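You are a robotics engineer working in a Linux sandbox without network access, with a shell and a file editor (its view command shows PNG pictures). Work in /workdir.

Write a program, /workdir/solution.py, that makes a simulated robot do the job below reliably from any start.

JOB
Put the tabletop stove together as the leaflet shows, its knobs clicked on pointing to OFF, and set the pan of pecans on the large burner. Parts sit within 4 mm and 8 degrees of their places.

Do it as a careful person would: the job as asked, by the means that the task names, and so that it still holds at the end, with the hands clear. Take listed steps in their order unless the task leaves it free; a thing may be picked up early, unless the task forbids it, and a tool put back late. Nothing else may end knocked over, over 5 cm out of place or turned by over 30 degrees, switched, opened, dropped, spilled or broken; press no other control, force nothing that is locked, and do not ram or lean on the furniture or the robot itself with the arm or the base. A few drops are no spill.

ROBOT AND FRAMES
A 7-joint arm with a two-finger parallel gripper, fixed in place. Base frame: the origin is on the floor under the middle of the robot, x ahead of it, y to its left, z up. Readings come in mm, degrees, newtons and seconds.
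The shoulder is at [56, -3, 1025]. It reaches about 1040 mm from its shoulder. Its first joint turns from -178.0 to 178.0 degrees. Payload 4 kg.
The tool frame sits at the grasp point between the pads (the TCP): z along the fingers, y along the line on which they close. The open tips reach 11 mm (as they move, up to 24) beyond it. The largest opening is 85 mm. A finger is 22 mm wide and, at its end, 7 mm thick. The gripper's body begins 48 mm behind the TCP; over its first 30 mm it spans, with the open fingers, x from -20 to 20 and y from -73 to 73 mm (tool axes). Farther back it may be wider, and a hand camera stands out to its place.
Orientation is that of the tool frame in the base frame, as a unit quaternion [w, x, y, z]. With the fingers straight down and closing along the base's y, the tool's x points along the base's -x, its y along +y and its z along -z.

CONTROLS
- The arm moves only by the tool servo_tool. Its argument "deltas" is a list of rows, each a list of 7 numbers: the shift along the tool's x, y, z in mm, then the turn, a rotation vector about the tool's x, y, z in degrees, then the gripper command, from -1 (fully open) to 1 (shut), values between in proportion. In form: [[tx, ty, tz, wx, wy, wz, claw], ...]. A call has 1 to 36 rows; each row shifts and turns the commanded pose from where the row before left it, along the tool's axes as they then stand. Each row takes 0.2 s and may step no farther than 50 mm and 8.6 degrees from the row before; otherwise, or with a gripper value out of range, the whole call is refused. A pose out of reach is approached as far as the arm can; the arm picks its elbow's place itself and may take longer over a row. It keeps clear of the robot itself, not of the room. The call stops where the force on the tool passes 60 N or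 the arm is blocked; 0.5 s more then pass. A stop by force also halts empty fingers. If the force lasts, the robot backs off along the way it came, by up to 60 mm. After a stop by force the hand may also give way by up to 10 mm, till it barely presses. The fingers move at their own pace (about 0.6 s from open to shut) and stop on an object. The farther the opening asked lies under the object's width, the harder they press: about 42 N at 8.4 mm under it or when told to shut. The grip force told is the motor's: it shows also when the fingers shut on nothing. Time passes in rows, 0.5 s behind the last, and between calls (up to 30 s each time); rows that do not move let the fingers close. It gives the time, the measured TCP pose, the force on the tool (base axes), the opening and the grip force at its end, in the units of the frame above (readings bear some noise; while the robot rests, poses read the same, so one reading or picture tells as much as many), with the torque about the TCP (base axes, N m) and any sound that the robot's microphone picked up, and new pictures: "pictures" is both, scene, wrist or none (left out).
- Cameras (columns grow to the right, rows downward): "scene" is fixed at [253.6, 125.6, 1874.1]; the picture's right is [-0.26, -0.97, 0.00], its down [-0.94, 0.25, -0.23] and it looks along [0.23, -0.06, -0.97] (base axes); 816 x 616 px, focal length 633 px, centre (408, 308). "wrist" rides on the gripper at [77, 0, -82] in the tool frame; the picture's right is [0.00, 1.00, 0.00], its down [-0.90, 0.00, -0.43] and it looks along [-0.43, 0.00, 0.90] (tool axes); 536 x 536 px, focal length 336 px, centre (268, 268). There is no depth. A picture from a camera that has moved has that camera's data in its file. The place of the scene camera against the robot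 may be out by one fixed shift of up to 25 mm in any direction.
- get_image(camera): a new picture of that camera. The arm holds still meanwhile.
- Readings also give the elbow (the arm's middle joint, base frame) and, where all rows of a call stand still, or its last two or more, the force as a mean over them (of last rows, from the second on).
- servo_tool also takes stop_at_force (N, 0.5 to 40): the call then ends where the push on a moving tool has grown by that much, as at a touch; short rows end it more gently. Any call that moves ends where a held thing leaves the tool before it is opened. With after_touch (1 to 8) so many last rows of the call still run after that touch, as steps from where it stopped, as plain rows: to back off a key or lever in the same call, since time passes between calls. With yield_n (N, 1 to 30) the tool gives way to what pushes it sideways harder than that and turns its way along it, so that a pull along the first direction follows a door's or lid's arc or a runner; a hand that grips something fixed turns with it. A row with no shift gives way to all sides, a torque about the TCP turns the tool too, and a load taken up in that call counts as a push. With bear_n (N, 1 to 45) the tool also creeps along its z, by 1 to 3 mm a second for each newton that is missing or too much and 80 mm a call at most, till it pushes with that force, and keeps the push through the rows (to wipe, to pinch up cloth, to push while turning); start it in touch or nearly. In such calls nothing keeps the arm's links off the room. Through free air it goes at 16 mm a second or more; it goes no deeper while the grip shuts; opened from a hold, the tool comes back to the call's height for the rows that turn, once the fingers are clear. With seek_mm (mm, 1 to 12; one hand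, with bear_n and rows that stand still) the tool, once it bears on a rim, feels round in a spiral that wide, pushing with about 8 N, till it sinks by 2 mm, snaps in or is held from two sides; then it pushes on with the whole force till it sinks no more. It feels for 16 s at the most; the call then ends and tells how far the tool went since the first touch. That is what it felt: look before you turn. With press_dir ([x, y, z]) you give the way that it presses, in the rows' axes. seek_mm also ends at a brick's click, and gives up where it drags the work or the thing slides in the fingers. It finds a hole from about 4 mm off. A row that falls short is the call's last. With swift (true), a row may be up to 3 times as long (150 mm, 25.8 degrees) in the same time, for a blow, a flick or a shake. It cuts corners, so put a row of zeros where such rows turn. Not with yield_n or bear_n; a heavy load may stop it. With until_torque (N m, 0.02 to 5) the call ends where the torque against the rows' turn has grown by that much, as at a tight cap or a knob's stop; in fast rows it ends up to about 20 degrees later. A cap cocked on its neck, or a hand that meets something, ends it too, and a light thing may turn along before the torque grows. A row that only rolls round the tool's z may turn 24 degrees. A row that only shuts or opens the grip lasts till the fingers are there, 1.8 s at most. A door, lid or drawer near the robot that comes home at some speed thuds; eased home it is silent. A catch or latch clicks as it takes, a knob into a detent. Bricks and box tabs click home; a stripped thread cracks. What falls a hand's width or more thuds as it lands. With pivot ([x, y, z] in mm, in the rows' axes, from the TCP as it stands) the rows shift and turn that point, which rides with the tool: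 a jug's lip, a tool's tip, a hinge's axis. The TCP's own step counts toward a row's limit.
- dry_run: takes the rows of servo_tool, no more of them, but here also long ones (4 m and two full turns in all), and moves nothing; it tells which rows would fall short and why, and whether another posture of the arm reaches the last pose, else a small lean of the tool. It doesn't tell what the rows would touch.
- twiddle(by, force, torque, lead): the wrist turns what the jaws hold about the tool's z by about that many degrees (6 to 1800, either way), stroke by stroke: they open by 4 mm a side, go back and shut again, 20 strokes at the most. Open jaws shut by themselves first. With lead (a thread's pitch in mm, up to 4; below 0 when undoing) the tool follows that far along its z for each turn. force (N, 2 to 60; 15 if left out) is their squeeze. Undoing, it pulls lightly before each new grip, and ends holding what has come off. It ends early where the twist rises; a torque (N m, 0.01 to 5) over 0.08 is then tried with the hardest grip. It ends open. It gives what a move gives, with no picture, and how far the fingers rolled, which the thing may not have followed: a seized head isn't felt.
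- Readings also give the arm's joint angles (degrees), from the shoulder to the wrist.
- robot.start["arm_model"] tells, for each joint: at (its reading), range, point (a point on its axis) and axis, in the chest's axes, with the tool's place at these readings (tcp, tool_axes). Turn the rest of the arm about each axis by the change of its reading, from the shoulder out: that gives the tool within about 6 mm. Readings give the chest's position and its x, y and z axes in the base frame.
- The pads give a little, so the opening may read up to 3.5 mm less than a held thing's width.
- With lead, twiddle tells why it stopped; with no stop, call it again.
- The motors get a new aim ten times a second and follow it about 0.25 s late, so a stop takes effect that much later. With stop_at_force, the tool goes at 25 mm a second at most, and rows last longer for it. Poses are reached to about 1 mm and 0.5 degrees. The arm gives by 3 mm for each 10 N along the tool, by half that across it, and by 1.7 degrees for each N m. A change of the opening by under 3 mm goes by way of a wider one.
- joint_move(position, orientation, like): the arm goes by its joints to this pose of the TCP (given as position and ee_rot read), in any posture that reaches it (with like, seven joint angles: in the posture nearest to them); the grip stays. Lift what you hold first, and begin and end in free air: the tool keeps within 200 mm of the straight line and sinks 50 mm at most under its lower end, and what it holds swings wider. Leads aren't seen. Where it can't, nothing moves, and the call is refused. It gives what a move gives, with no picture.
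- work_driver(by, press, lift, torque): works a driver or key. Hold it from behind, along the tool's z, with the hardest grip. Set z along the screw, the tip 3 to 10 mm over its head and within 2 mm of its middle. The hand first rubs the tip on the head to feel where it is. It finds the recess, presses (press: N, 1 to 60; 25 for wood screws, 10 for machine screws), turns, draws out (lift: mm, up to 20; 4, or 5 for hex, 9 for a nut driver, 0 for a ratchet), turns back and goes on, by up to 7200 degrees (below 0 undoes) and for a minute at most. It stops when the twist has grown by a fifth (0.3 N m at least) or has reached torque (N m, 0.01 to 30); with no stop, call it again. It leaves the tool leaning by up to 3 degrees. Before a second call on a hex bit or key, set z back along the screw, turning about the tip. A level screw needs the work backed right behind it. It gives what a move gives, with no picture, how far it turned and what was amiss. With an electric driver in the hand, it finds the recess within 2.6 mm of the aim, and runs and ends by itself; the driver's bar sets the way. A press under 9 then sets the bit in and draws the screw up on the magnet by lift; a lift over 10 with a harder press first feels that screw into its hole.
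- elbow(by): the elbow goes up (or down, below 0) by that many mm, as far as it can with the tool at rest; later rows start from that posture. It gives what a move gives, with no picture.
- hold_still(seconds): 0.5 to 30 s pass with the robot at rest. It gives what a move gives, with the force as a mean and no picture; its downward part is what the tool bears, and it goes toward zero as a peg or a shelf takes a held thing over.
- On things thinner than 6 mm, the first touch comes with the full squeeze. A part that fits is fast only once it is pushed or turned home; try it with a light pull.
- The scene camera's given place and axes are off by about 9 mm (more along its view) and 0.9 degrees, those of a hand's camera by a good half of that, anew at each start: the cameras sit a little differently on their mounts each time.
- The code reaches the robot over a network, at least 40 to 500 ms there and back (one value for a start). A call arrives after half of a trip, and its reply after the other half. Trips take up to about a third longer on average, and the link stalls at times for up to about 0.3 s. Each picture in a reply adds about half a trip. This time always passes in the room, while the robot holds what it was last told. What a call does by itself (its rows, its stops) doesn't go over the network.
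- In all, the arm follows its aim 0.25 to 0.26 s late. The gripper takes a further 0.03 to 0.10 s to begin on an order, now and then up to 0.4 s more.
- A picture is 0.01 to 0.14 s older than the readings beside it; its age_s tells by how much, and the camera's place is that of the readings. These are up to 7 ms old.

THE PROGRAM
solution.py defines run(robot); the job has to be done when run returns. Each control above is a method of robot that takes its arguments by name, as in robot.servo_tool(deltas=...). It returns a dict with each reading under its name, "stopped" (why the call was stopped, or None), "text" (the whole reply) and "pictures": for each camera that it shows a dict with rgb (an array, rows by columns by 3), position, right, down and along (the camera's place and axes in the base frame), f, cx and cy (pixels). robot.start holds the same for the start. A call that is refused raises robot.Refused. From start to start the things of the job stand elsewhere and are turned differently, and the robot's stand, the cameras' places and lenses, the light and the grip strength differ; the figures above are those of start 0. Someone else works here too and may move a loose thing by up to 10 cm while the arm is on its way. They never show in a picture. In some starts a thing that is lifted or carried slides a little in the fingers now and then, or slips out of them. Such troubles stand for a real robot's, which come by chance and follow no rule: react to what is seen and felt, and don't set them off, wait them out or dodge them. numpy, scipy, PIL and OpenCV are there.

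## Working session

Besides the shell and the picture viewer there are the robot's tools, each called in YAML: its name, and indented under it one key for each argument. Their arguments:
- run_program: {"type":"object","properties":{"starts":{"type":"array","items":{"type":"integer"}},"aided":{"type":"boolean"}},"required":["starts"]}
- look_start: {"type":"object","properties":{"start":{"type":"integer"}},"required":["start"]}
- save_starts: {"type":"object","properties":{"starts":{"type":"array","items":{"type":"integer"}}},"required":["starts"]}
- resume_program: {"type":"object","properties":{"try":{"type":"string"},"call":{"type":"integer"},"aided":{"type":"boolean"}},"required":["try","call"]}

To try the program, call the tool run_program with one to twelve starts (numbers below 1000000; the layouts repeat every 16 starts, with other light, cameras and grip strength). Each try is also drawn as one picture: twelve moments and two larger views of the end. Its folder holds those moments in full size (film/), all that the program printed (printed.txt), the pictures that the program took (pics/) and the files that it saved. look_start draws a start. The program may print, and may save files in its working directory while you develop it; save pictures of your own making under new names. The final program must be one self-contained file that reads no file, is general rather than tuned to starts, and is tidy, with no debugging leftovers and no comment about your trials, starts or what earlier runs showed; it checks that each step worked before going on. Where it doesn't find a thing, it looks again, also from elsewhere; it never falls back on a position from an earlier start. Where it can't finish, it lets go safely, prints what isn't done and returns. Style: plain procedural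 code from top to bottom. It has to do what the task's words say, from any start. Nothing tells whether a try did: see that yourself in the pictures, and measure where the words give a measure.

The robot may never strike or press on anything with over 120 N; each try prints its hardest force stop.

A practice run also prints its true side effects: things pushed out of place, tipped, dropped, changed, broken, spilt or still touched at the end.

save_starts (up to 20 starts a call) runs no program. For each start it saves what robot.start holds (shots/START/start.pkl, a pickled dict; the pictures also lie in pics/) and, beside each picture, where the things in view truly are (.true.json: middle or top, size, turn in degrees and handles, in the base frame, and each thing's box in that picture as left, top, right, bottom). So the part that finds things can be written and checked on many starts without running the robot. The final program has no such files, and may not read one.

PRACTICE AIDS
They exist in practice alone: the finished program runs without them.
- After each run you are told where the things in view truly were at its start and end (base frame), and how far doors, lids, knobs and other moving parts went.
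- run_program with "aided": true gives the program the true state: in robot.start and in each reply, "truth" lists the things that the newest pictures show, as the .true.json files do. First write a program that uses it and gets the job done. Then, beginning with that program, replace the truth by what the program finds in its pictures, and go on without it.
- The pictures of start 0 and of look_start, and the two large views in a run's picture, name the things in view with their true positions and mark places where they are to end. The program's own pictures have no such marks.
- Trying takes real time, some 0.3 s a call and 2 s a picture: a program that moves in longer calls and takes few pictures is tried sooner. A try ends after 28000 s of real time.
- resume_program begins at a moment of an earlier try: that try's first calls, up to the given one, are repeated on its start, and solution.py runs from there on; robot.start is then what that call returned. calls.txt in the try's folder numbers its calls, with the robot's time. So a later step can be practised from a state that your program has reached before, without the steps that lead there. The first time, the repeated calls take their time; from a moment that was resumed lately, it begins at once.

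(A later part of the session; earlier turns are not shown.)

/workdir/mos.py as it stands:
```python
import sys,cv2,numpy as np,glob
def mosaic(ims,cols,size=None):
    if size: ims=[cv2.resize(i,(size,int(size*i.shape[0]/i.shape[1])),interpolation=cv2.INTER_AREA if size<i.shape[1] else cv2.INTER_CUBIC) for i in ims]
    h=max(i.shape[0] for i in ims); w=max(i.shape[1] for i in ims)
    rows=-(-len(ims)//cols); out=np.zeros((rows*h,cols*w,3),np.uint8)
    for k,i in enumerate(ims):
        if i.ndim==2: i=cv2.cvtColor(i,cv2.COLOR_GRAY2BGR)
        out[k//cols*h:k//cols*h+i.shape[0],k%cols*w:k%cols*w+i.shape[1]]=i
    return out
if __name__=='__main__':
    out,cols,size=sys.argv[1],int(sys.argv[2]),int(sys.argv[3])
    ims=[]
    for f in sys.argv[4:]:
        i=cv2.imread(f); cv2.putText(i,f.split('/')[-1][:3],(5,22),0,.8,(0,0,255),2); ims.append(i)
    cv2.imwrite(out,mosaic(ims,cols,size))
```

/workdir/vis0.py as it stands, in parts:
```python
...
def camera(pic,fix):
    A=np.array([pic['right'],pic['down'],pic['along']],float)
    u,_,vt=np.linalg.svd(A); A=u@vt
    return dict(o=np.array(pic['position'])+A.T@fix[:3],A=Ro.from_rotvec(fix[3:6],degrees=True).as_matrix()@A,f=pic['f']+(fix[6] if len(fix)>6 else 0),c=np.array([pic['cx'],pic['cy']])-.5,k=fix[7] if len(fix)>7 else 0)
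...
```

View /workdir/w/a.png

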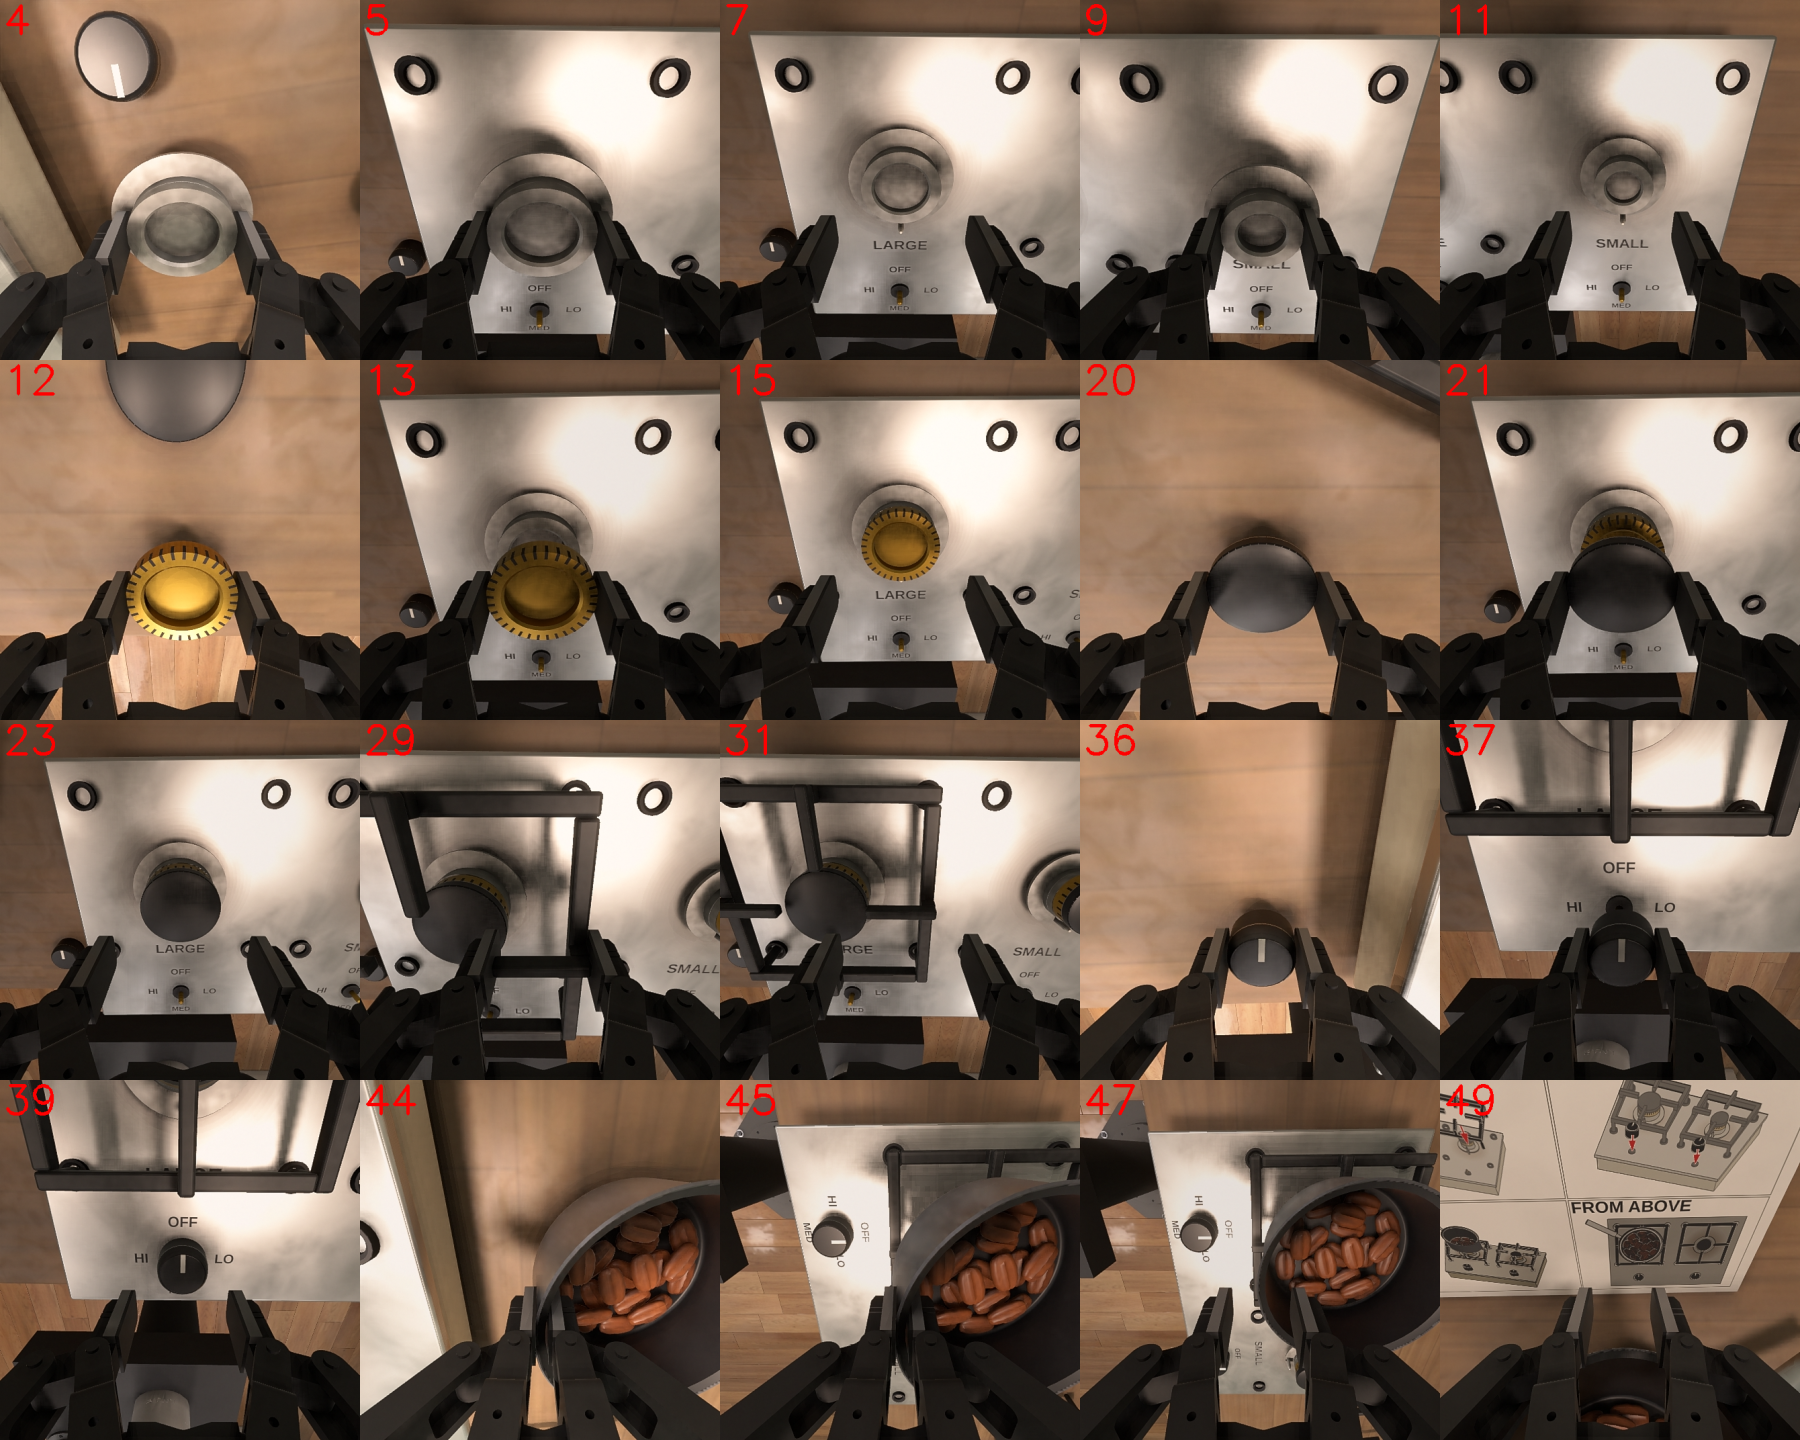

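```bash
cd /workdir; D=runs/006_start5; grep -i -c click $D/calls.txt $D/printed.txt; sed -n 150,185p $D/calls.txt | cut -c1-160;  python3 - <<'EOF'
import pickle,cv2
L=pickle.load(open('runs/006_start5/log.pkl','rb'))
im=L[49]['pic']['rgb'][:,:,::-1]
cv2.imwrite('w/a.png',cv2.resize(im[170:320,190:440],None,fx=4,fy=4,interpolation=cv2.INTER_CUBIC))
EOF
```

```text
runs/006_start5/calls.txt:0
runs/006_start5/printed.txt:0
150 257.2 s get_image
151 259.0 s servo_tool
152 260.2 s servo_tool
153 260.5 s get_image
154 261.8 s servo_tool
155 264.3 s servo_tool
156 265.9 s servo_tool
157 267.9 s servo_tool
158 269.7 s servo_tool
159 271.1 s servo_tool
160 272.9 s hold_still
161 273.2 s get_image
162 274.9 s servo_tool
163 276.5 s servo_tool
164 277.5 s servo_tool
165 277.8 s get_image
166 278.9 s servo_tool
167 282.4 s servo_tool
168 284.0 s servo_tool
169 285.6 s servo_tool
170 287.2 s servo_tool
171 288.8 s servo_tool
172 290.4 s servo_tool
173 291.9 s servo_tool
174 292.2 s get_image
175 294.4 s servo_tool
176 295.6 s servo_tool
177 295.9 s get_image
178 297.2 s servo_tool
179 300.8 s servo_tool
180 302.5 s servo_tool
181 304.7 s servo_tool
182 306.5 s servo_tool
183 307.9 s servo_tool
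184 309.7 s hold_still
185 310.0 s get_image
```

View /workdir/w/a.png

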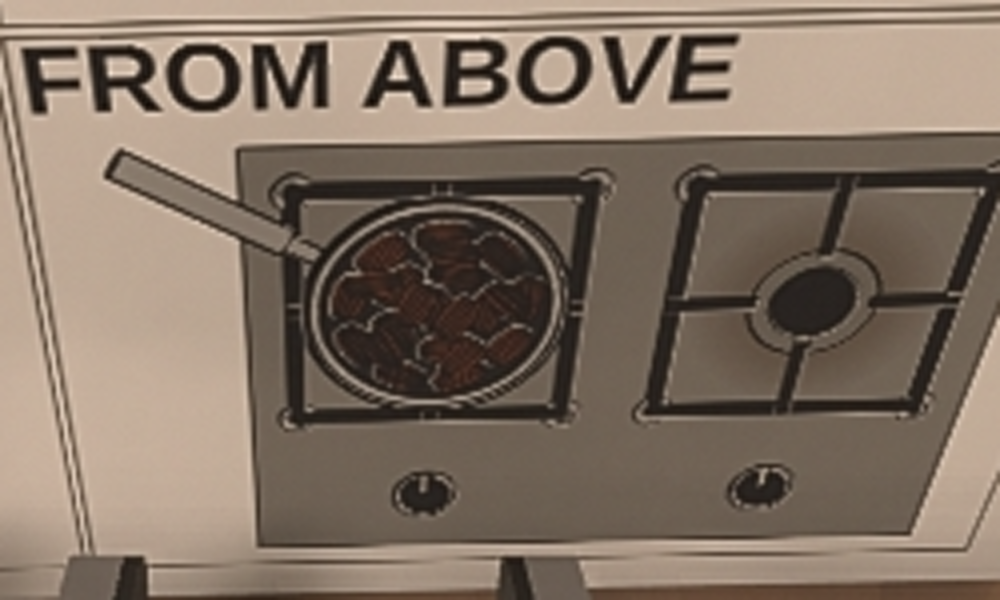

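```bash
cd /workdir; python3 - <<'EOF'
import cv2,numpy as np
H=cv2.getPerspectiveTransform(np.float32([[292,190],[596,184],[562,414],[294,418]]),np.float32([[74,74],[74,-74],[-74,-74],[-74,74]]))
p=cv2.perspectiveTransform(np.float32([[[114,164],[437,302]]]),H)[0]; print(p,np.degrees(np.arctan2(*(p[0]-p[1])[::-1])))
EOF
cat > solution.py <<'EOF'
exec(open('/workdir/lib0.py').read())
def run(robot):
    r=robot.start; print(r['text'])
    z0=r['position'][2]
    for k in range(16):
        r=robot.servo_tool(deltas=[[0,0,4 if k<3 else 1.5,0,0,0,1]]+[[0,0,0,0,0,0,1]]*2); print(r['position'],r['mean force'],[l for l in r['text'].split('\n') if l.split(':')[0] not in ('t','position','ee_rot','contact_force','mean force','wrist_torque','opening','grasp_force','joint angles','elbow','chest position','chest axes') and 'joints allow' not in l],[k for k in r if 'sound' in k or 'hear' in k])
    r=robot.servo_tool(deltas=[[0,0,-6,0,0,0,1]]+[[0,0,0,0,0,0,1]]*2)
    for k in range(8):
        r=robot.servo_tool(deltas=[[0,0,-1.5,0,0,0,1]]+[[0,0,0,0,0,0,1]]*2); print(r['position'],r['mean force'],r['opening'],r['text'].split('\n')[-1])
EOF
```

```text
[[ 90.706085  160.09729  ]
 [  4.311503   -0.7597686]] 61.760235
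```

resume_program:
  try: "006_start5"
  call: 166

```text
start 5: the program ran to its end; ended at 308 s after 25 calls; force stops 0; side effects: stove knob large is still touched; picture: runs/007_start5/film.png
truly, at the start (base frame, mm): tabletop stove middle [464.0, -125.0, 787.0], turned -89.0 degrees; large burner base middle [464.0, 145.0, 753.0], turned 81.0 degrees; large flame ring middle [371.0, 295.0, 749.0], turned 178.0 degrees; large burner cap middle [475.0, 298.0, 747.0], turned -41.0 degrees; burner grate middle [647.0, 240.0, 769.0], turned 69.0 degrees; small burner base middle [424.0, -418.0, 753.0], turned -82.0 degrees; small flame ring middle [439.0, -511.0, 749.0], turned 43.0 degrees; small burner cap middle [538.0, -473.0, 747.0], turned -135.0 degrees; burner grate middle [714.0, -483.0, 769.0], turned -79.0 degrees; pecan pan middle [787.0, -176.0, 781.0], turned 17.0 degrees; stove knob middle [377.0, 130.0, 752.0], turned -93.0 degrees; stove knob middle [344.0, -560.0, 752.0], turned 172.0 degrees; stove leaflet middle [878.0, 185.0, 873.0], turned -90.0 degrees
truly, at the end (base frame, mm): tabletop stove middle [464.0, -125.0, 787.0], turned -89.0 degrees; large burner base middle [502.0, -25.0, 819.0], turned -88.0 degrees; large flame ring middle [501.0, -25.0, 835.0], turned 177.0 degrees; large burner cap middle [501.0, -25.0, 845.0], turned -42.0 degrees; burner grate middle [504.0, -25.0, 835.0], turned 91.0 degrees; small burner base middle [505.0, -224.0, 819.0], turned -90.0 degrees; burner grate middle [714.0, -483.0, 769.0], turned -79.0 degrees; pecan pan middle [787.0, -176.0, 781.0], turned 17.0 degrees; stove knob middle [365.0, -27.0, 832.0], turned -89.0 degrees; stove knob middle [344.0, -560.0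, 752.0], turned 172.0 degrees
t: 272.9
position: [366.2, -27.1, 860.8]
ee_rot: [-0.001, 1.0, 0.008, -0.001]
contact_force: [-0.2, 0.4, -0.5]
wrist_torque: [0.01, 0.03, 0.03]
opening: 38.2
grasp_force: 20.7
joint angles: [11.3, 17.7, 20.6, 127.7, -10.6, 36.2, 17.9]
elbow: [186.5, 19.9, 1424.8]
joints allow a turn about the tool's z of: [270.0, -260.0]
chest position: [-0.2, 0.1, 1024.9]
chest axes: [[1.0, 0.0, 0.0], [0.0, 1.0, 0.0], [0.0, 0.0, 1.0]]
[366.7, -27.3, 856.3] [0.04, -0.03, -0.4] [] []
[365.8, -27.6, 851.0] [0.12, -0.01, -0.36] [] []
[366.9, -27.2, 848.4] [1.59, 1.9, 0.96] [] []
[367.4, -26.8, 847.1] [0.69, 3.34, 2.26] [] []
[367.5, -26.6, 844.6] [1.56, 3.41, 0.82] [] []
[367.5, -26.5, 843.6] [1.18, 3.36, 1.15] [] []
[367.6, -26.3, 842.0] [1.2, 3.29, 0.3] [] []
[367.4, -26.2, 840.2] [1.4, 3.05, 0.82] [] []
[367.5, -26.6, 838.6] [1.23, 3.02, 0.63] [] []
[367.7, -26.0, 836.9] [-0.07, 2.87, 2.71] ['heard: snap'] ['heard']
[367.7, -26.1, 836.9] [-0.42, 4.7, 5.89] [] []
[367.7, -26.1, 836.8] [-0.72, 4.83, 7.97] [] []
[367.7, -26.0, 836.7] [-1.1, 2.79, 13.28] [] []
[367.6, -26.0, 836.7] [-2.2, 3.77, 16.32] [] []
[367.7, -26.0, 835.5] [-1.25, 5.08, 17.89] [] []
[368.0, -25.8, 834.0] [-2.97, 4.18, 19.06] [] []
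[368.0, -25.8, 834.0] [0.61, 3.55, 0.47] 38.2 chest axes: [[1.0, 0.0, 0.0], [0.0, 1.0, -0.0001], [0.0, 0.0001, 1.0]]
[368.0, -25.8, 834.0] [3.2, 5.35, -5.64] 38.2 chest axes: [[1.0, 0.0, -0.0001], [0.0, 1.0, -0.0001], [0.0001, 0.0001, 1.0]]
[367.7, -26.7, 837.6] [2.73, 4.91, -2.17] 38.2 heard: pop
[367.8, -26.6, 839.1] [2.11, 3.75, -2.06] 38.2 chest axes: [[1.0, 0.0, -0.0001], [0.0, 1.0, -0.0001], [0.0001, 0.0001, 1.0]]
[367.6, -26.8, 840.8] [1.69, 3.75, -1.47] 38.2 chest axes: [[1.0, 0.0, -0.0001], [0.0, 1.0, -0.0001], [0.0001, 0.0001, 1.0]]
[367.8, -26.6, 842.1] [1.41, 4.28, -1.71] 38.2 chest axes: [[1.0, 0.0, -0.0001], [0.0, 1.0, -0.0001], [0.0001, 0.0001, 1.0]]
[367.8, -26.6, 842.5] [1.39, 3.96, -1.88] 38.2 chest axes: [[1.0, 0.0, -0.0001], [0.0, 1.0, -0.0001], [0.0001, 0.0001, 1.0]]
[367.3, -27.3, 845.3] [1.86, 3.92, -0.31] 38.2 chest axes: [[1.0, 0.0, 0.0], [0.0, 1.0, -0.0001], [0.0, 0.0001, 1.0]]
```

```bash
cd /workdir; cat > t6.py <<'EOF'
from vis0 import *
from mos import mosaic
ims=[]
for s in [0,1,3,4,6,8,10,13]:
    p=pickle.load(open(f'shots/{s}/start.pkl','rb'))['pictures']['wrist']
    im=cv2.GaussianBlur(p['rgb'].astype(np.float32),(0,0),.8); l=np.log(im+8)
    a=l[...,0]-l[...,2]; y=2*l[...,1]-l[...,0]-l[...,2]
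    m=(a>.33)&(y<.15)&(im[...,0]>70); aw=np.median(a[m]); print(s,aw.round(2),np.percentile(a[m],[10,90]).round(2),np.median(y[m]).round(2),np.median(im[m],0))
    g=np.clip((.85-a/aw)/.35,0,1); go=np.clip((y-.15)/.3,0,1)
    ims.append((np.dstack([g,np.maximum(g*.0,go),g*np.clip(im.mean(2)/np.median(im[m].mean(1))-.4,0,1)])*255).astype(np.uint8))
cv2.imwrite('w/a.png',mosaic(ims,4,400))
EOF
python3 t6.py
```

```text
0 0.55 [0.45 0.67] 0.07 [209.89 163.51 117.3 ]
1 0.54 [0.43 0.6 ] 0.06 [157.4  124.21  90.87]
3 0.53 [0.42 0.6 ] -0.01 [217.27 163.88 123.9 ]
4 0.47 [0.39 0.56] 0.01 [140.22 107.9   80.48]
6 0.42 [0.35 0.48] -0.01 [175.15 140.79 112.95]
8 0.56 [0.48 0.64] 0.02 [99.32 73.28 51.4 ]
10 0.54 [0.43 0.62] 0.03 [203.94 155.66 112.38]
13 0.64 [0.54 0.73] 0.04 [193.51 142.49  98.48]
```

View /workdir/w/a.png

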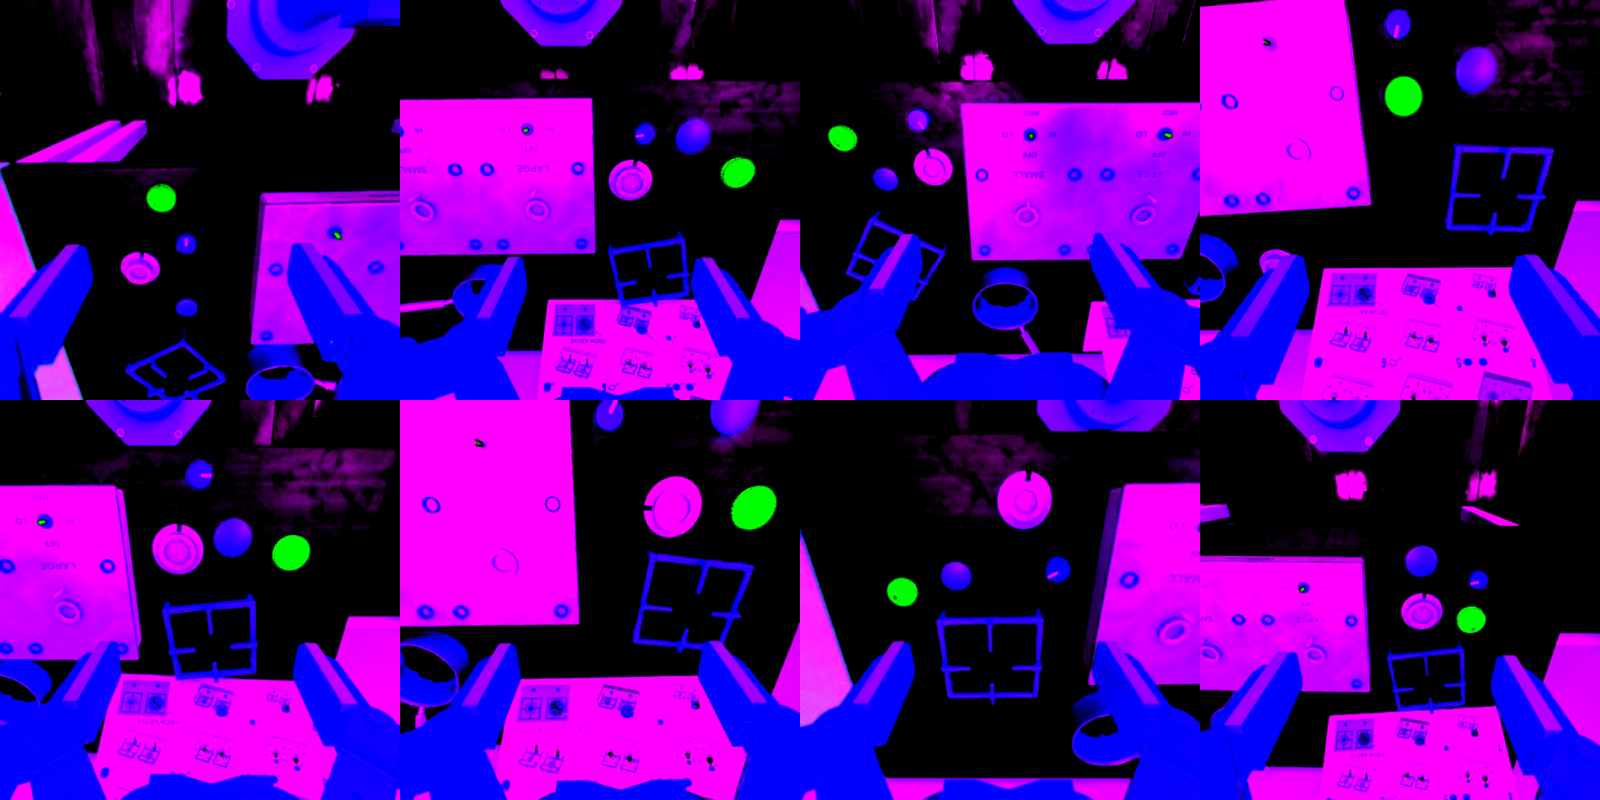

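```bash
cd /workdir; mkdir -p src; cat > src/a_shapes.py <<'EOF'
"""Puts the tabletop stove together and sets the pan of pecans on the large burner.

All seeing is done with the hand camera. It is first calibrated on the stove; the parts are
then found by colour and outline and located by fitting their edges. Lengths are in mm and
angles in degrees. A pose is a 4x4 matrix in the base frame unless it says otherwise.
"""
from types import SimpleNamespace

import cv2
import numpy as np
from scipy.spatial.transform import Rotation


class Stuck(Exception):
    """The job cannot be carried on."""


# ---------------------------------------------------------------- poses

def pose(at=(0, 0, 0), yaw=0.0):
    c, s = np.cos(np.radians(yaw)), np.sin(np.radians(yaw))
    return np.array([[c, -s, 0, at[0]], [s, c, 0, at[1]], [0, 0, 1, at[2]], [0, 0, 0, 1.0]])


def twist(shift=(0, 0, 0), turn=(0, 0, 0)):
    result = pose(shift)
    result[:3, :3] = cv2.Rodrigues(np.radians(np.array(turn, float)))[0]
    return result


def raised(place, height):
    return pose((0, 0, height)) @ place


def apply(place, points):
    return np.asarray(points, float) @ place[:3, :3].T + place[:3, 3]


def inverse(place):
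    return np.linalg.inv(place)


def heading(place):
    return np.degrees(np.arctan2(place[1, 0], place[0, 0]))


def lean(place):
    return np.degrees(np.arccos(np.clip(place[2, 2], -1, 1)))


def apart(one, other):
    return np.linalg.norm(one[:2, 3] - other[:2, 3])


def wrap(angle, period=360.0):
    return (angle + period / 2) % period - period / 2


def ray(angle):
    angle = np.radians(angle)
    return np.stack([np.cos(angle), np.sin(angle), 0 * angle], -1)


def unit(vectors):
    return vectors / (np.linalg.norm(vectors, axis=-1, keepdims=True) + 1e-12)


UP = np.array([0.0, 0.0, 1.0])
DOWNWARD = np.diag([1.0, -1.0, -1.0, 1.0])


def hand_pose(at, yaw, pitch=0.0, roll=0.0):
    """Fingers down, the camera on the side of yaw; pitch tips the fingers toward that side."""
    return pose(at, yaw) @ DOWNWARD @ twist(turn=(roll, 0, 0)) @ twist(turn=(0, pitch, 0))


# ---------------------------------------------------------------- shapes
# A solid is an upright box with rounded corners: (x, y, half x, half y, radius, foot, top).
# An edge is a row of: point, direction, the normals of its two faces, whether it also shows
# as a crease, and whether the thing is darker (1) than what lies beyond it.

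def drum(radius, foot, top, x=0.0, y=0.0):
    return (x, y, 0, 0, radius, foot, top)


def block(x0, x1, y0, y1, foot, top):
    return ((x0 + x1) / 2, (y0 + y1) / 2, abs(x1 - x0) / 2, abs(y1 - y0) / 2, 0, foot, top)


def edge_rows(points, along, face, other_face, crease, dark):
    columns = [np.broadcast_to(v, points.shape) for v in (points, along, face, other_face)]
    return np.hstack(columns + [np.tile([crease, dark], (len(points), 1))]).astype(float)


def turned_edges(profile, creases=(), dark=0, count=72, at=(0, 0, 0)):
    """Edges of a round body; its (radius, height) profile runs up the outside, then inward."""
    out = ray(np.arange(count) * 360.0 / count)
    steps = unit(np.diff(np.array(profile, float), axis=0))
    faces = [out * dz - UP * dr for dr, dz in steps]
    return np.vstack([edge_rows(at + out * r + UP * z, np.cross(UP, out), faces[i], faces[i + 1],
                                i + 1 in creases, dark)
                      for i, (r, z) in enumerate(profile[1:-1])])


def bar_edges(start, end, corners, count, dark=1):
    """Long edges of a bar whose section has these (sideways, upward) corners, anticlockwise."""
    start, end, corners = np.array(start, float), np.array(end, float), np.array(corners, float)
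    along = unit(end - start)
    side = unit(np.cross(UP, along))
    up = np.cross(along, side)
    steps = unit(np.roll(corners, -1, axis=0) - corners)
    faces = [side * dv - up * du for du, dv in steps]
    return np.vstack([edge_rows(np.linspace(start, end, count) + side * u + up * v, along,
                                faces[i - 1], faces[i], False, dark)
                      for i, (u, v) in enumerate(corners)])


def moved_edges(edges, place):
    result = edges.copy()
    result[:, :12] = (edges[:, :12].reshape(-1, 3) @ place[:3, :3].T).reshape(-1, 12)
    result[:, :3] += place[:3, 3]
    return result


def shape(name, solids, edges, **more):
    return SimpleNamespace(name=name, solids=np.array(solids, float), edges=edges, **more)


# A part's frame lies under its middle, x toward its notch, pointer or handle. Further fields:
# colour, radius, level: how it looks from above, and at what height;
# width, tips: where the fingers take it; period: the turn after which it is the same (0: any);
# seat: its foot above the stove's top; entry: how far above that it may first touch.

def base_shape(size, r):
    flange = turned_edges([(0, 8), (r + 12, 8), (r + 12, 11), (0, 11)], [2])[72:]
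    collar = turned_edges([(r, 11), (r, 26), (r - 7.5, 26), (r - 9, 24.5)], [1, 2])
    return shape(size + " burner base", [drum(11, 0, 8), drum(r + 12, 8, 11), drum(r, 11, 26)],
                 np.vstack([flange, collar]), family="base", colour="grey", radius=r + 12,
                 level=11, width=2 * r, tips=13, period=360, seat=0, entry=20)


def ring_shape(size, r):
    edges = turned_edges([(0, 6), (r, 6), (r, 18), (r - 7.5, 18), (r - 9, 16.5)], [2, 3])
    return shape(size + " flame ring", [drum(r - 10, 0, 6), drum(r, 6, 18)], edges,
                 family="ring", colour="gold", radius=r, level=15, width=2 * r, tips=7,
                 period=0, seat=20, entry=6)


def cap_shape(size, r):
    edges = turned_edges([(0, 6.3), (r, 6.3), (r, 13.4), (0, 15)], [2], dark=1)
    return shape(size + " burner cap", [drum(r - 11, 0, 6), drum(r, 6, 14)], edges,
                 family="cap", colour="grey", radius=r, level=11, width=2 * r, tips=5,
                 period=0, seat=32, entry=6)


def knob_shape():
    profile = [(0, 0), (18.9, 0), (18.9, 17), (17.4, 22.6), (15.5, 24), (0, 24)]
    return shape("knob", [drum(19, 0, 17), drum(15.5, 17, 24)],
                 turned_edges(profile, [4], dark=1), family="knob", colour="grey", radius=19,
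                 level=13, width=38, tips=5, period=360, seat=3, entry=15)


def grate_shape():
    bar = [(-4.7, -5), (4.7, -5), (4.7, 5), (-4.7, 5)]
    prong = [(-3.8, -3.7), (3.8, -3.7), (3.8, 3.7), (-3.8, 3.7)]
    side = np.vstack([bar_edges((74.1, -64, 36), (74.1, -10, 36), bar, 12),
                      bar_edges((74.1, 10, 36), (74.1, 64, 36), bar, 12),
                      bar_edges((33, 0, 53.2), (66, 0, 53.2), prong, 10)])
    solids = []
    for s in (1, -1):
        solids += [block(69 * s, 79 * s, -79, 79, 31, 41), block(-79, 79, 69 * s, 79 * s, 31, 41),
                   block(30 * s, 79 * s, -4, 4, 49, 58), block(-4, 4, 30 * s, 79 * s, 49, 58),
                   drum(4, 0, 31, 74 * s, 74), drum(4, 0, 31, 74 * s, -74)]
    edges = np.vstack([moved_edges(side, pose(yaw=a)) for a in (0, 90, 180, 270)])
    return shape("grate", solids, edges, family="grate", colour="grey", radius=105, level=37,
                 width=49, tips=47.5, period=90, seat=0, entry=5)


def pan_shape():
    bowl = turned_edges([(0, 0), (64.5, 0), (70.5, 61.5), (66, 62), (60, 4)], [2, 3], 0, 120)
    handle = bar_edges((95, 0, 60), (180, 0, 72.5), 8.6 * ray(np.arange(0, 360, 15))[:, :2], 16, 0)
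    solids = [drum(64.5, 0, 30), drum(67.5, 30, 62), block(70, 130, -9, 9, 48, 73),
              block(130, 187, -9, 9, 56, 82)]
    return shape("pan", solids, np.vstack([bowl, handle]), family="pan", colour="dim", radius=70,
                 level=62, width=5, tips=37, period=360, seat=58, entry=0)


# The stove's frame lies in the middle of its top, x away from the knobs, y toward LARGE.
STOVE_HEIGHT = 66.0
BURNER_X, STEM_X = 40.0, -97.0
SIDE_Y = {"large": 100.0, "small": -100.0}
PIN_OFFSET = {"large": 36.0, "small": 29.0}
HANDLE_HEADING = 60.0


def stove_shape():
    rim = [edge_rows(np.linspace(-1, 1, 40)[:, None] * length * ray(a + 90) + reach * ray(a),
                     ray(a + 90), ray(a), UP, True, 0)
           for a, reach, length in ((0, 139, 190), (90, 199, 130), (180, 139, 190), (270, 199, 130))]
    marks, solids = [], [block(-140, 140, -200, 200, -STOVE_HEIGHT, 0)]
    for size, y in SIDE_Y.items():
        for dx, dy in ((74, 74), (74, -74), (-74, 74), (-74, -74)):
            marks.append(turned_edges([(0, 0), (10.3, 0), (10.3, 4.8), (6.2, 4.8), (6.2, 0)],
                                      dark=1, count=32, at=(BURNER_X + dx, y + dy, 0)))
            solids.append(drum(10.3, 0, 4.8, BURNER_X + dx, y + dy))
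        marks.append(turned_edges([(0, 0), (9.9, 0), (9.9, 2.9), (0, 2.9)], dark=1, count=32,
                                  at=(STEM_X, y, 0)))
        solids += [drum(20, 0, 8, BURNER_X, y), drum(2.5, 0, 28, BURNER_X - PIN_OFFSET[size], y),
                   drum(3, 0, 18, STEM_X, y)]
    return shape("stove", solids, np.vstack(marks), family="stove", rim=np.vstack(rim))


def leaflet_shape():
    """The frame lies in the middle of its front foot; the sheet leans back along x."""
    solids = [block(20 * i, 200, -212, 212, 0, min(38 * (i + 1), 267)) for i in range(7)]
    return shape("leaflet", solids, None, family="leaflet")


STOVE, LEAFLET, GRATE, KNOB, PAN = (stove_shape(), leaflet_shape(), grate_shape(), knob_shape(),
                                    pan_shape())
STEPS = [(base_shape("large", 29), "large"), (base_shape("small", 22), "small"),
         (ring_shape("large", 29), "large"), (ring_shape("small", 22), "small"),
         (cap_shape("large", 30), "large"), (cap_shape("small", 23), "small"),
         (GRATE, "large"), (GRATE, "small"), (KNOB, "large"), (KNOB, "small"), (PAN, "large")]


def tip_reach(opening):
    """How far the fingertips stand beyond the TCP."""
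    return np.interp(opening, [0, 17, 30, 42, 55, 68, 85], [24, 24.2, 23.5, 22.2, 19.9, 16.4, 11])


def finger_solids(opening):
    tip, solids = tip_reach(opening), [block(-22, 22, -66, 66, -80, -48)]
    for s in (1, -1):
        y = s * opening / 2
        solids += [block(-11, 11, y, y + 7.5 * s, tip - 12, tip),
                   block(-11, 11, y, y + 13 * s, tip - 38, tip - 12),
                   block(-14, 14, y + 2 * s, y + 24 * s, tip - 45, tip - 33),
                   block(-20, 20, y + 2 * s, y + 33 * s, tip - 80, tip - 42)]
    return np.array(solids)


WRIST_SOLIDS = np.array([drum(40, -140, -75), drum(47, -330, -140),
                         block(60, 104, -17, 17, -120, -68), block(-62, -37, -20, 20, -140, -86),
                         block(38, 82, -48, 48, -168, -128)])


def side_gap(points, solids):
    """Distance of each point from each solid as seen from above; below zero inside."""
    over = np.abs(points[..., :2] - solids[:, :2]) - solids[:, 2:4]
    outside = np.linalg.norm(np.maximum(over, 0), axis=-1)
    return outside + np.minimum(over.max(-1), 0) - solids[:, 4]


def skin(solids, spacing):
    """Points on the sides of solids."""
    points = []
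    for x, y, hx, hy, radius, foot, top in solids:
        if radius:
            loop = radius * ray(np.linspace(0, 360, int(6.3 * radius / spacing) + 5))
        else:
            corners = np.array([(hx, hy, 0), (-hx, hy, 0), (-hx, -hy, 0), (hx, -hy, 0)])
            loop = np.vstack([np.linspace(a, b, int(np.linalg.norm(a - b) / spacing) + 2)[1:]
                              for a, b in zip(corners, np.roll(corners, -1, axis=0))])
        points += [loop + (x, y, z) for z in np.linspace(foot, top, int((top - foot) / 30) + 2)]
    return np.vstack(points)


def hidden(points, eye, solids, place, margin):
    """Which of the points the solids, grown by the margin, hide from the eye."""
    back = inverse(place)
    points, eye = apply(back, points), apply(back, eye)
    sight = eye - points
    rise = np.where(np.abs(sight[:, 2:]) < 1e-6, 1e-6, sight[:, 2:])
    ends = [(level - points[:, 2:]) / rise for level in (solids[:, 5] - margin, solids[:, 6] + margin)]
    first, last = np.maximum(np.minimum(*ends), 0), np.minimum(np.maximum(*ends), 1)
    covered = np.zeros(first.shape, bool)
    for share in np.linspace(0, 1, 6):
        step = first + share * (last - first)
        covered |= side_gap(points[:, None] + step[..., None] * sight[:, None], solids) < margin
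    return (covered & (last > first)).any(1)

EOF
cat > src/b_see.py <<'EOF'

# ---------------------------------------------------------------- pictures

CELL = 2.0


def ramp(value, low, high):
    return np.clip((value - low) / (high - low), 0, 1).astype(np.float32)


def make_view(job, picture):
    """A picture with its camera, its colour classes and the part that the fingers leave free."""
    given = pose(picture["position"])
    axes = np.array([picture["right"], picture["down"], picture["along"]], float).T
    given[:3, :3] = Rotation.from_matrix(axes).as_matrix()
    rgb = cv2.GaussianBlur(np.asarray(picture["rgb"], np.float32), (0, 0), 0.7)
    view = SimpleNamespace(given=given, camera=given @ job.mount, f=picture["f"], rgb=rgb,
                           centre=np.array([picture["cx"], picture["cy"]]) - 0.5)
    red, green, blue = np.log(rgb + 8).transpose(2, 0, 1)
    warmth, yellow, light = red - blue, 2 * green - red - blue, rgb.mean(2)
    wood = (warmth > 0.33) & (yellow < 0.15) & (rgb[..., 0] > 60)
    if wood.mean() > 0.25 or job.wood_warmth is None:
        job.wood_warmth = np.median(warmth[wood]) if wood.any() else 0.5
    wood_light = np.median(light[wood]) if wood.mean() > 0.02 else np.median(light)
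    view.colours = {"grey": ramp(warmth / job.wood_warmth, 0.85, 0.5) * ramp(yellow, 0.35, 0.2),
                    "gold": ramp(yellow, 0.15, 0.45) * ramp(warmth, 0.1, 0.3),
                    "dim": ramp(light / wood_light, 0.9, 0.6),
                    "pecan": ramp(red - green - 0.7 * job.wood_warmth, 0.05, 0.2)}
    view.colours["pale"] = view.colours["grey"] * ramp(light / wood_light, 0.6, 0.9)

    height, width = light.shape
    grid = np.stack(np.meshgrid(np.arange(1.5, width, 4), np.arange(1.5, height, 4)), -1)
    far = np.dstack([(grid - view.centre) / view.f, np.ones(grid.shape[:2])]) * 160
    covered = hidden(apply(view.camera, far.reshape(-1, 3)), view.camera[:3, 3],
                     finger_solids(job.opening), job.hand, 1.5 if job.calibrated else 8)
    view.free = cv2.resize((~covered).reshape(grid.shape[:2]).astype(np.float32), (width, height))
    view.free[[0, 1, 2, -3, -2, -1]] = view.free[:, [0, 1, 2, -3, -2, -1]] = 0
    return view


def project(view, points):
    local = (points - view.camera[:3, 3]) @ view.camera[:3, :3]
    return local[..., :2] / np.maximum(local[..., 2:], 1.0) * view.f + view.centre


def sample(image, pixels):
    flat = np.clip(pixels, -9, 9999).astype(np.float32).reshape(-1, pixels.shape[-2], 2)
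    values = cv2.remap(image, flat, None, cv2.INTER_LINEAR)
    return values.reshape(pixels.shape[:-1] + image.shape[2:])


def in_sight(view, points, things, own=None):
    """Which points are in the picture and hidden neither by the fingers nor by things."""
    seen = sample(view.free, project(view, points)) > 0.9
    for thing in things:
        if thing.pose is not None and seen.any():
            index = np.flatnonzero(seen)
            margin = -0.7 if thing is own or thing.shape is STOVE else 1.5
            seen[index] = ~hidden(points[index], view.camera[:3, 3], thing.shape.solids,
                                  thing.pose, margin)
    return seen


def visible_edges(view, thing, things, edges=None):
    """The thing's edge points that should show: in its own frame, with direction, outward
    normal and, on an outline, whether the thing is the darker side."""
    edges = thing.shape.edges if edges is None else edges
    sight = apply(inverse(thing.pose), view.camera[:3, 3]) - edges[:, :3]
    front = [(edges[:, i:i + 3] * sight).sum(1) > 0 for i in (6, 9)]
    outline = front[0] != front[1]
    keep = outline | (front[0] & (edges[:, 12] > 0))
    if keep.any():
        others = [other for other in things if other is not thing]
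        keep[keep] = in_sight(view, apply(thing.pose, edges[keep, :3]), others + [thing], thing)
    edges, outline = edges[keep], outline[keep]
    return edges[:, :3], edges[:, 3:6], edges[:, 6:9] + edges[:, 9:12], edges[:, 13] * outline


def edge_normals(view, place, points, along, outward):
    pixels = project(view, apply(place, points))
    across = unit(project(view, apply(place, points + 0.01 * along)) - pixels)[:, ::-1] * (1, -1)
    out = project(view, apply(place, points + 0.01 * outward)) - pixels
    return pixels, across * np.sign((out * across).sum(1, keepdims=True))


def find_edges(view, pixels, across, dark, reach):
    """How far across each edge point the picture's edge lies, and whether there is one."""
    steps = np.arange(-reach - 1, reach + 1.01, 0.5)
    line = pixels[:, None] + across[:, None] * steps[:, None]
    aside = across[:, None, ::-1] * (1, -1)
    profile = sum(sample(view.rgb, line + k * aside) for k in (-1, 0, 1)) / 3
    change = profile[:, 2:] - profile[:, :-2]
    strength = np.sqrt((change ** 2).mean(2)) * (dark[:, None] * change[..., 0] >= 0)
    steps = steps[1:-1]
    best = np.argmax((strength * np.exp(-0.35 * (steps / reach) ** 2))[:, 1:-1], 1) + 1
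    before, peak, after = (strength[np.arange(len(best)), best + k] for k in (-1, 0, 1))
    fine = np.clip(0.5 * (before - after) / np.minimum(before - 2 * peak + after, -1e-6), -1, 1)
    return steps[best] + 0.5 * fine, (peak >= before) & (peak >= after) & (peak > 2.0)


def fit_edges(views, thing, things, slack, reaches, axes=None, edges=None, mount_slack=None):
    """Moves the thing until its edges lie on those of the pictures; gives the share that do.

    slack: the likely error along and about the three axes, which pass through the thing.
    With mount_slack the camera's place on the hand is fitted too."""
    axes = np.eye(3) if axes is None else axes
    slack = np.concatenate([slack, [1e-4] * 6 if mount_slack is None else mount_slack])
    stiffness, total, share = np.diag(1 / slack ** 2), np.zeros(12), 0.0
    for reach in reaches:
        slopes, errors, count = [], [], 0
        pivot = apply(thing.pose, (0, 0, getattr(thing.shape, "level", 0)))
        for view in views:
            points, along, outward, dark = visible_edges(view, thing, things, edges)
            if len(points) < 4:
                continue
            pixels, across = edge_normals(view, thing.pose, points, along, outward)
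            offset, found = find_edges(view, pixels, across, dark, reach)
            points = apply(thing.pose, points)
            local = apply(inverse(view.camera), points)
            slant = (across * local[:, :2]).sum(1) / local[:, 2]
            gain = np.column_stack([across, -slant]) * view.f / local[:, 2:]
            push = gain @ view.camera[:3, :3].T
            slope = np.hstack([push @ axes, np.radians(np.cross(points - pivot, push) @ axes),
                               -gain, -np.radians(np.cross(local, gain))])
            slopes.append(slope[found])
            errors.append(offset[found])
            count += len(points)
        if count < 20:
            return 0.0
        slopes, errors, step = np.vstack(slopes), np.concatenate(errors), np.zeros(12)
        for width in np.geomspace(reach / 2, max(0.35, reach / 8), 6):
            weight = 1 / (1 + ((errors - slopes @ step) / width) ** 2)
            step = np.linalg.solve(slopes.T @ (slopes * weight[:, None]) + stiffness,
                                   slopes.T @ (weight * errors) - stiffness @ total)
        total += step
        thing.pose = twist(pivot + axes @ step[:3], axes @ step[3:6]) @ pose(-pivot) @ thing.pose
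        if mount_slack is not None:
            for view in views:
                view.camera = view.camera @ twist(step[6:9], step[9:])
        share = (np.abs(errors - slopes @ step) < 0.8).sum() / count
    return share


def best_poses(view, thing, things, places, count=1):
    """Of these poses, the ones at which the thing's edges meet the most contrast."""
    points, along, outward, dark = visible_edges(view, thing, things)
    if len(points) < 12:
        return [thing.pose]
    across = edge_normals(view, thing.pose, points, along, outward)[1]
    places = np.array(places)
    pixels = project(view, points @ places[:, :3, :3].transpose(0, 2, 1) + places[:, None, :3, 3])
    aside = across[:, ::-1] * (1, -1)
    over, beside = (sample(view.rgb, pixels + 1.2 * v) - sample(view.rgb, pixels - 1.2 * v)
                    for v in (across, aside))
    strength = np.abs(over).mean(2) * (dark * over[..., 0] >= 0) - np.abs(beside).mean(2)
    score = np.tanh(np.maximum(strength, 0) / 20).mean(1)
    return list(places[np.argsort(-score)[:count]])


def turn_of_mark(view, thing, things):
    """Turns a base, knob or pan about its axis to its notch, pointer or handle, and gives
    the mark's contrast (0 where it does not show)."""
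    family, radius = thing.shape.family, thing.shape.radius
    if family == "base":
        image, mark, flank = -view.rgb[..., 2], (-3, -1.5, 0, 1.5, 3), (-7, -5.2, 5.2, 7)
        line = np.linspace((radius - 9.5, 0, 11), (radius - 2, 0, 11), 6)
    elif family == "knob":
        image, mark, flank = view.rgb[..., 2], (-1, 0, 1), (-4, -2.8, 2.8, 4)
        line = np.linspace((4, 0, 24), (14, 0, 24), 8)
    else:
        image, mark, flank = 100 * view.colours["pale"], (-5, 0, 5), (-16, -13, 13, 16)
        line = np.linspace((95, 0, 60), (180, 0, 72.5), 12)
    angles = np.arange(0, 360.0)
    strip = (line[:, None] + np.outer(mark + flank, (0, 1, 0))).reshape(-1, 3)
    points = np.array([apply(thing.pose @ pose(yaw=a), strip) for a in angles])
    others = [t for t in things if t is not thing] + [thing] * (family == "base")
    seen = in_sight(view, points.reshape(-1, 3)[::1 if family != "base" else 1], others, thing) \
        if len(points.reshape(-1, 3)) < 32000 else None
    seen = seen.reshape(len(angles), len(line), -1).all(2)
    values = sample(np.ascontiguousarray(image), project(view, points)).reshape(seen.shape + (-1,))
    middle, sides = values[..., :len(mark)].mean(2), values[..., len(mark):]
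    sides = sides.reshape(seen.shape + (2, -1)).mean(3)
    enough = seen.sum(1) >= len(line) / 3
    both, mean = ((((middle - side) * seen).sum(1) / np.maximum(seen.sum(1), 1) * enough)
                  for side in (sides.max(2), sides.mean(2)))
    best = int(np.argmax(both))
    near = best + np.arange(-12, 13)
    weight = np.maximum(mean[near % 360] - 0.5 * mean[best], 0)
    if both[best] <= 0 or not enough[near[weight > 0].min() % 360 - 1] \
            or not enough[(near[weight > 0].max() + 1) % 360]:
        return 0.0, 0.0
    return (near * weight).sum() / weight.sum(), both[best]


# ---------------------------------------------------------------- finding things

def plan_view(view, colour, level, area, things):
    """A colour class laid out on a level plane: its values and where they are known."""
    x, y = np.meshgrid(np.arange(area[0], area[1], CELL), np.arange(area[2], area[3], CELL),
                       indexing="ij")
    points = np.dstack([x, y, np.full(x.shape, level)])
    pixels = project(view, points)
    known = sample(view.free, pixels) > 0.9
    coarse = points[1::4, 1::4]
    clear = np.ones(coarse.shape[:2], bool)
    for thing in things:
        clear &= ~hidden(coarse.reshape(-1, 3), view.camera[:3, 3], thing.shape.solids, thing.pose,
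                         2).reshape(clear.shape)
    known &= cv2.resize(clear.astype(np.float32), x.shape[::-1]) > 0.9
    return sample(view.colours[colour], pixels) * known, known.astype(np.float32), points


def match(values, known, inside, outside):
    """At every place: the mean under the inside pattern less that under the outside one."""
    means = []
    for pattern in (inside, outside):
        kernel = pattern.astype(np.float32) / pattern.sum()
        cover = cv2.filter2D(known, -1, kernel, borderType=cv2.BORDER_CONSTANT)
        total = cv2.filter2D(values, -1, kernel, borderType=cv2.BORDER_CONSTANT)
        means.append(np.where(cover > 0.45, total / np.maximum(cover, 0.45), np.nan))
    return np.nan_to_num(means[0] - means[1], nan=-1)


def pattern_grid(half, yaw):
    steps = np.arange(-(half // CELL), half // CELL + 1) * CELL
    x, y = np.meshgrid(steps, steps, indexing="ij")
    return apply(pose(yaw=-yaw), np.dstack([x, y, 0 * x]))[..., :2].transpose(2, 0, 1)


def patterns(form, yaw):
    """Where, seen from above, a thing has its colour and where the table must show."""
    if form is STOVE:
        x, y = np.abs(pattern_grid(270, yaw))
        gap = np.maximum(x - 140, y - 200)
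        return (gap < 0) & (gap > -25), (gap > 0) & (gap < 14)
    if form is LEAFLET:
        x, y = pattern_grid(240, yaw)
        return (x > 0) & (x < 30) & (abs(y) < 210), \
            ((x < 0) & (x > -14) & (abs(y) < 210)) | ((abs(x - 8) < 14) & (abs(abs(y) - 228) < 10))
    x, y = pattern_grid(form.radius + 16, yaw)
    if form is GRATE:
        gap = np.abs(np.maximum(abs(x), abs(y)) - 74)
        return gap < 4, (gap > 11) & (gap < 17)
    gap = np.hypot(x, y) - form.radius
    return (gap < -1) & (gap > -14), (gap > 3) & (gap < 10)


def peaks(layout, form, yaws, count, foot):
    """The best places for a shape in a plan view, as (score, pose)."""
    values, known, points = layout
    scores = np.array([match(values, known, *patterns(form, yaw)) for yaw in yaws])
    score, found = scores.max(0), []
    for _ in range(count):
        spot = np.unravel_index(np.argmax(score), score.shape)
        if score[spot] < 0.3:
            break
        found.append((score[spot], pose((*points[spot][:2], foot), yaws[scores[:, *spot].argmax()])))
        score[np.linalg.norm(points - points[spot], axis=2) < 40] = -1
    return found

EOF
python3 --version
```

```text
Python 3.13.15
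```

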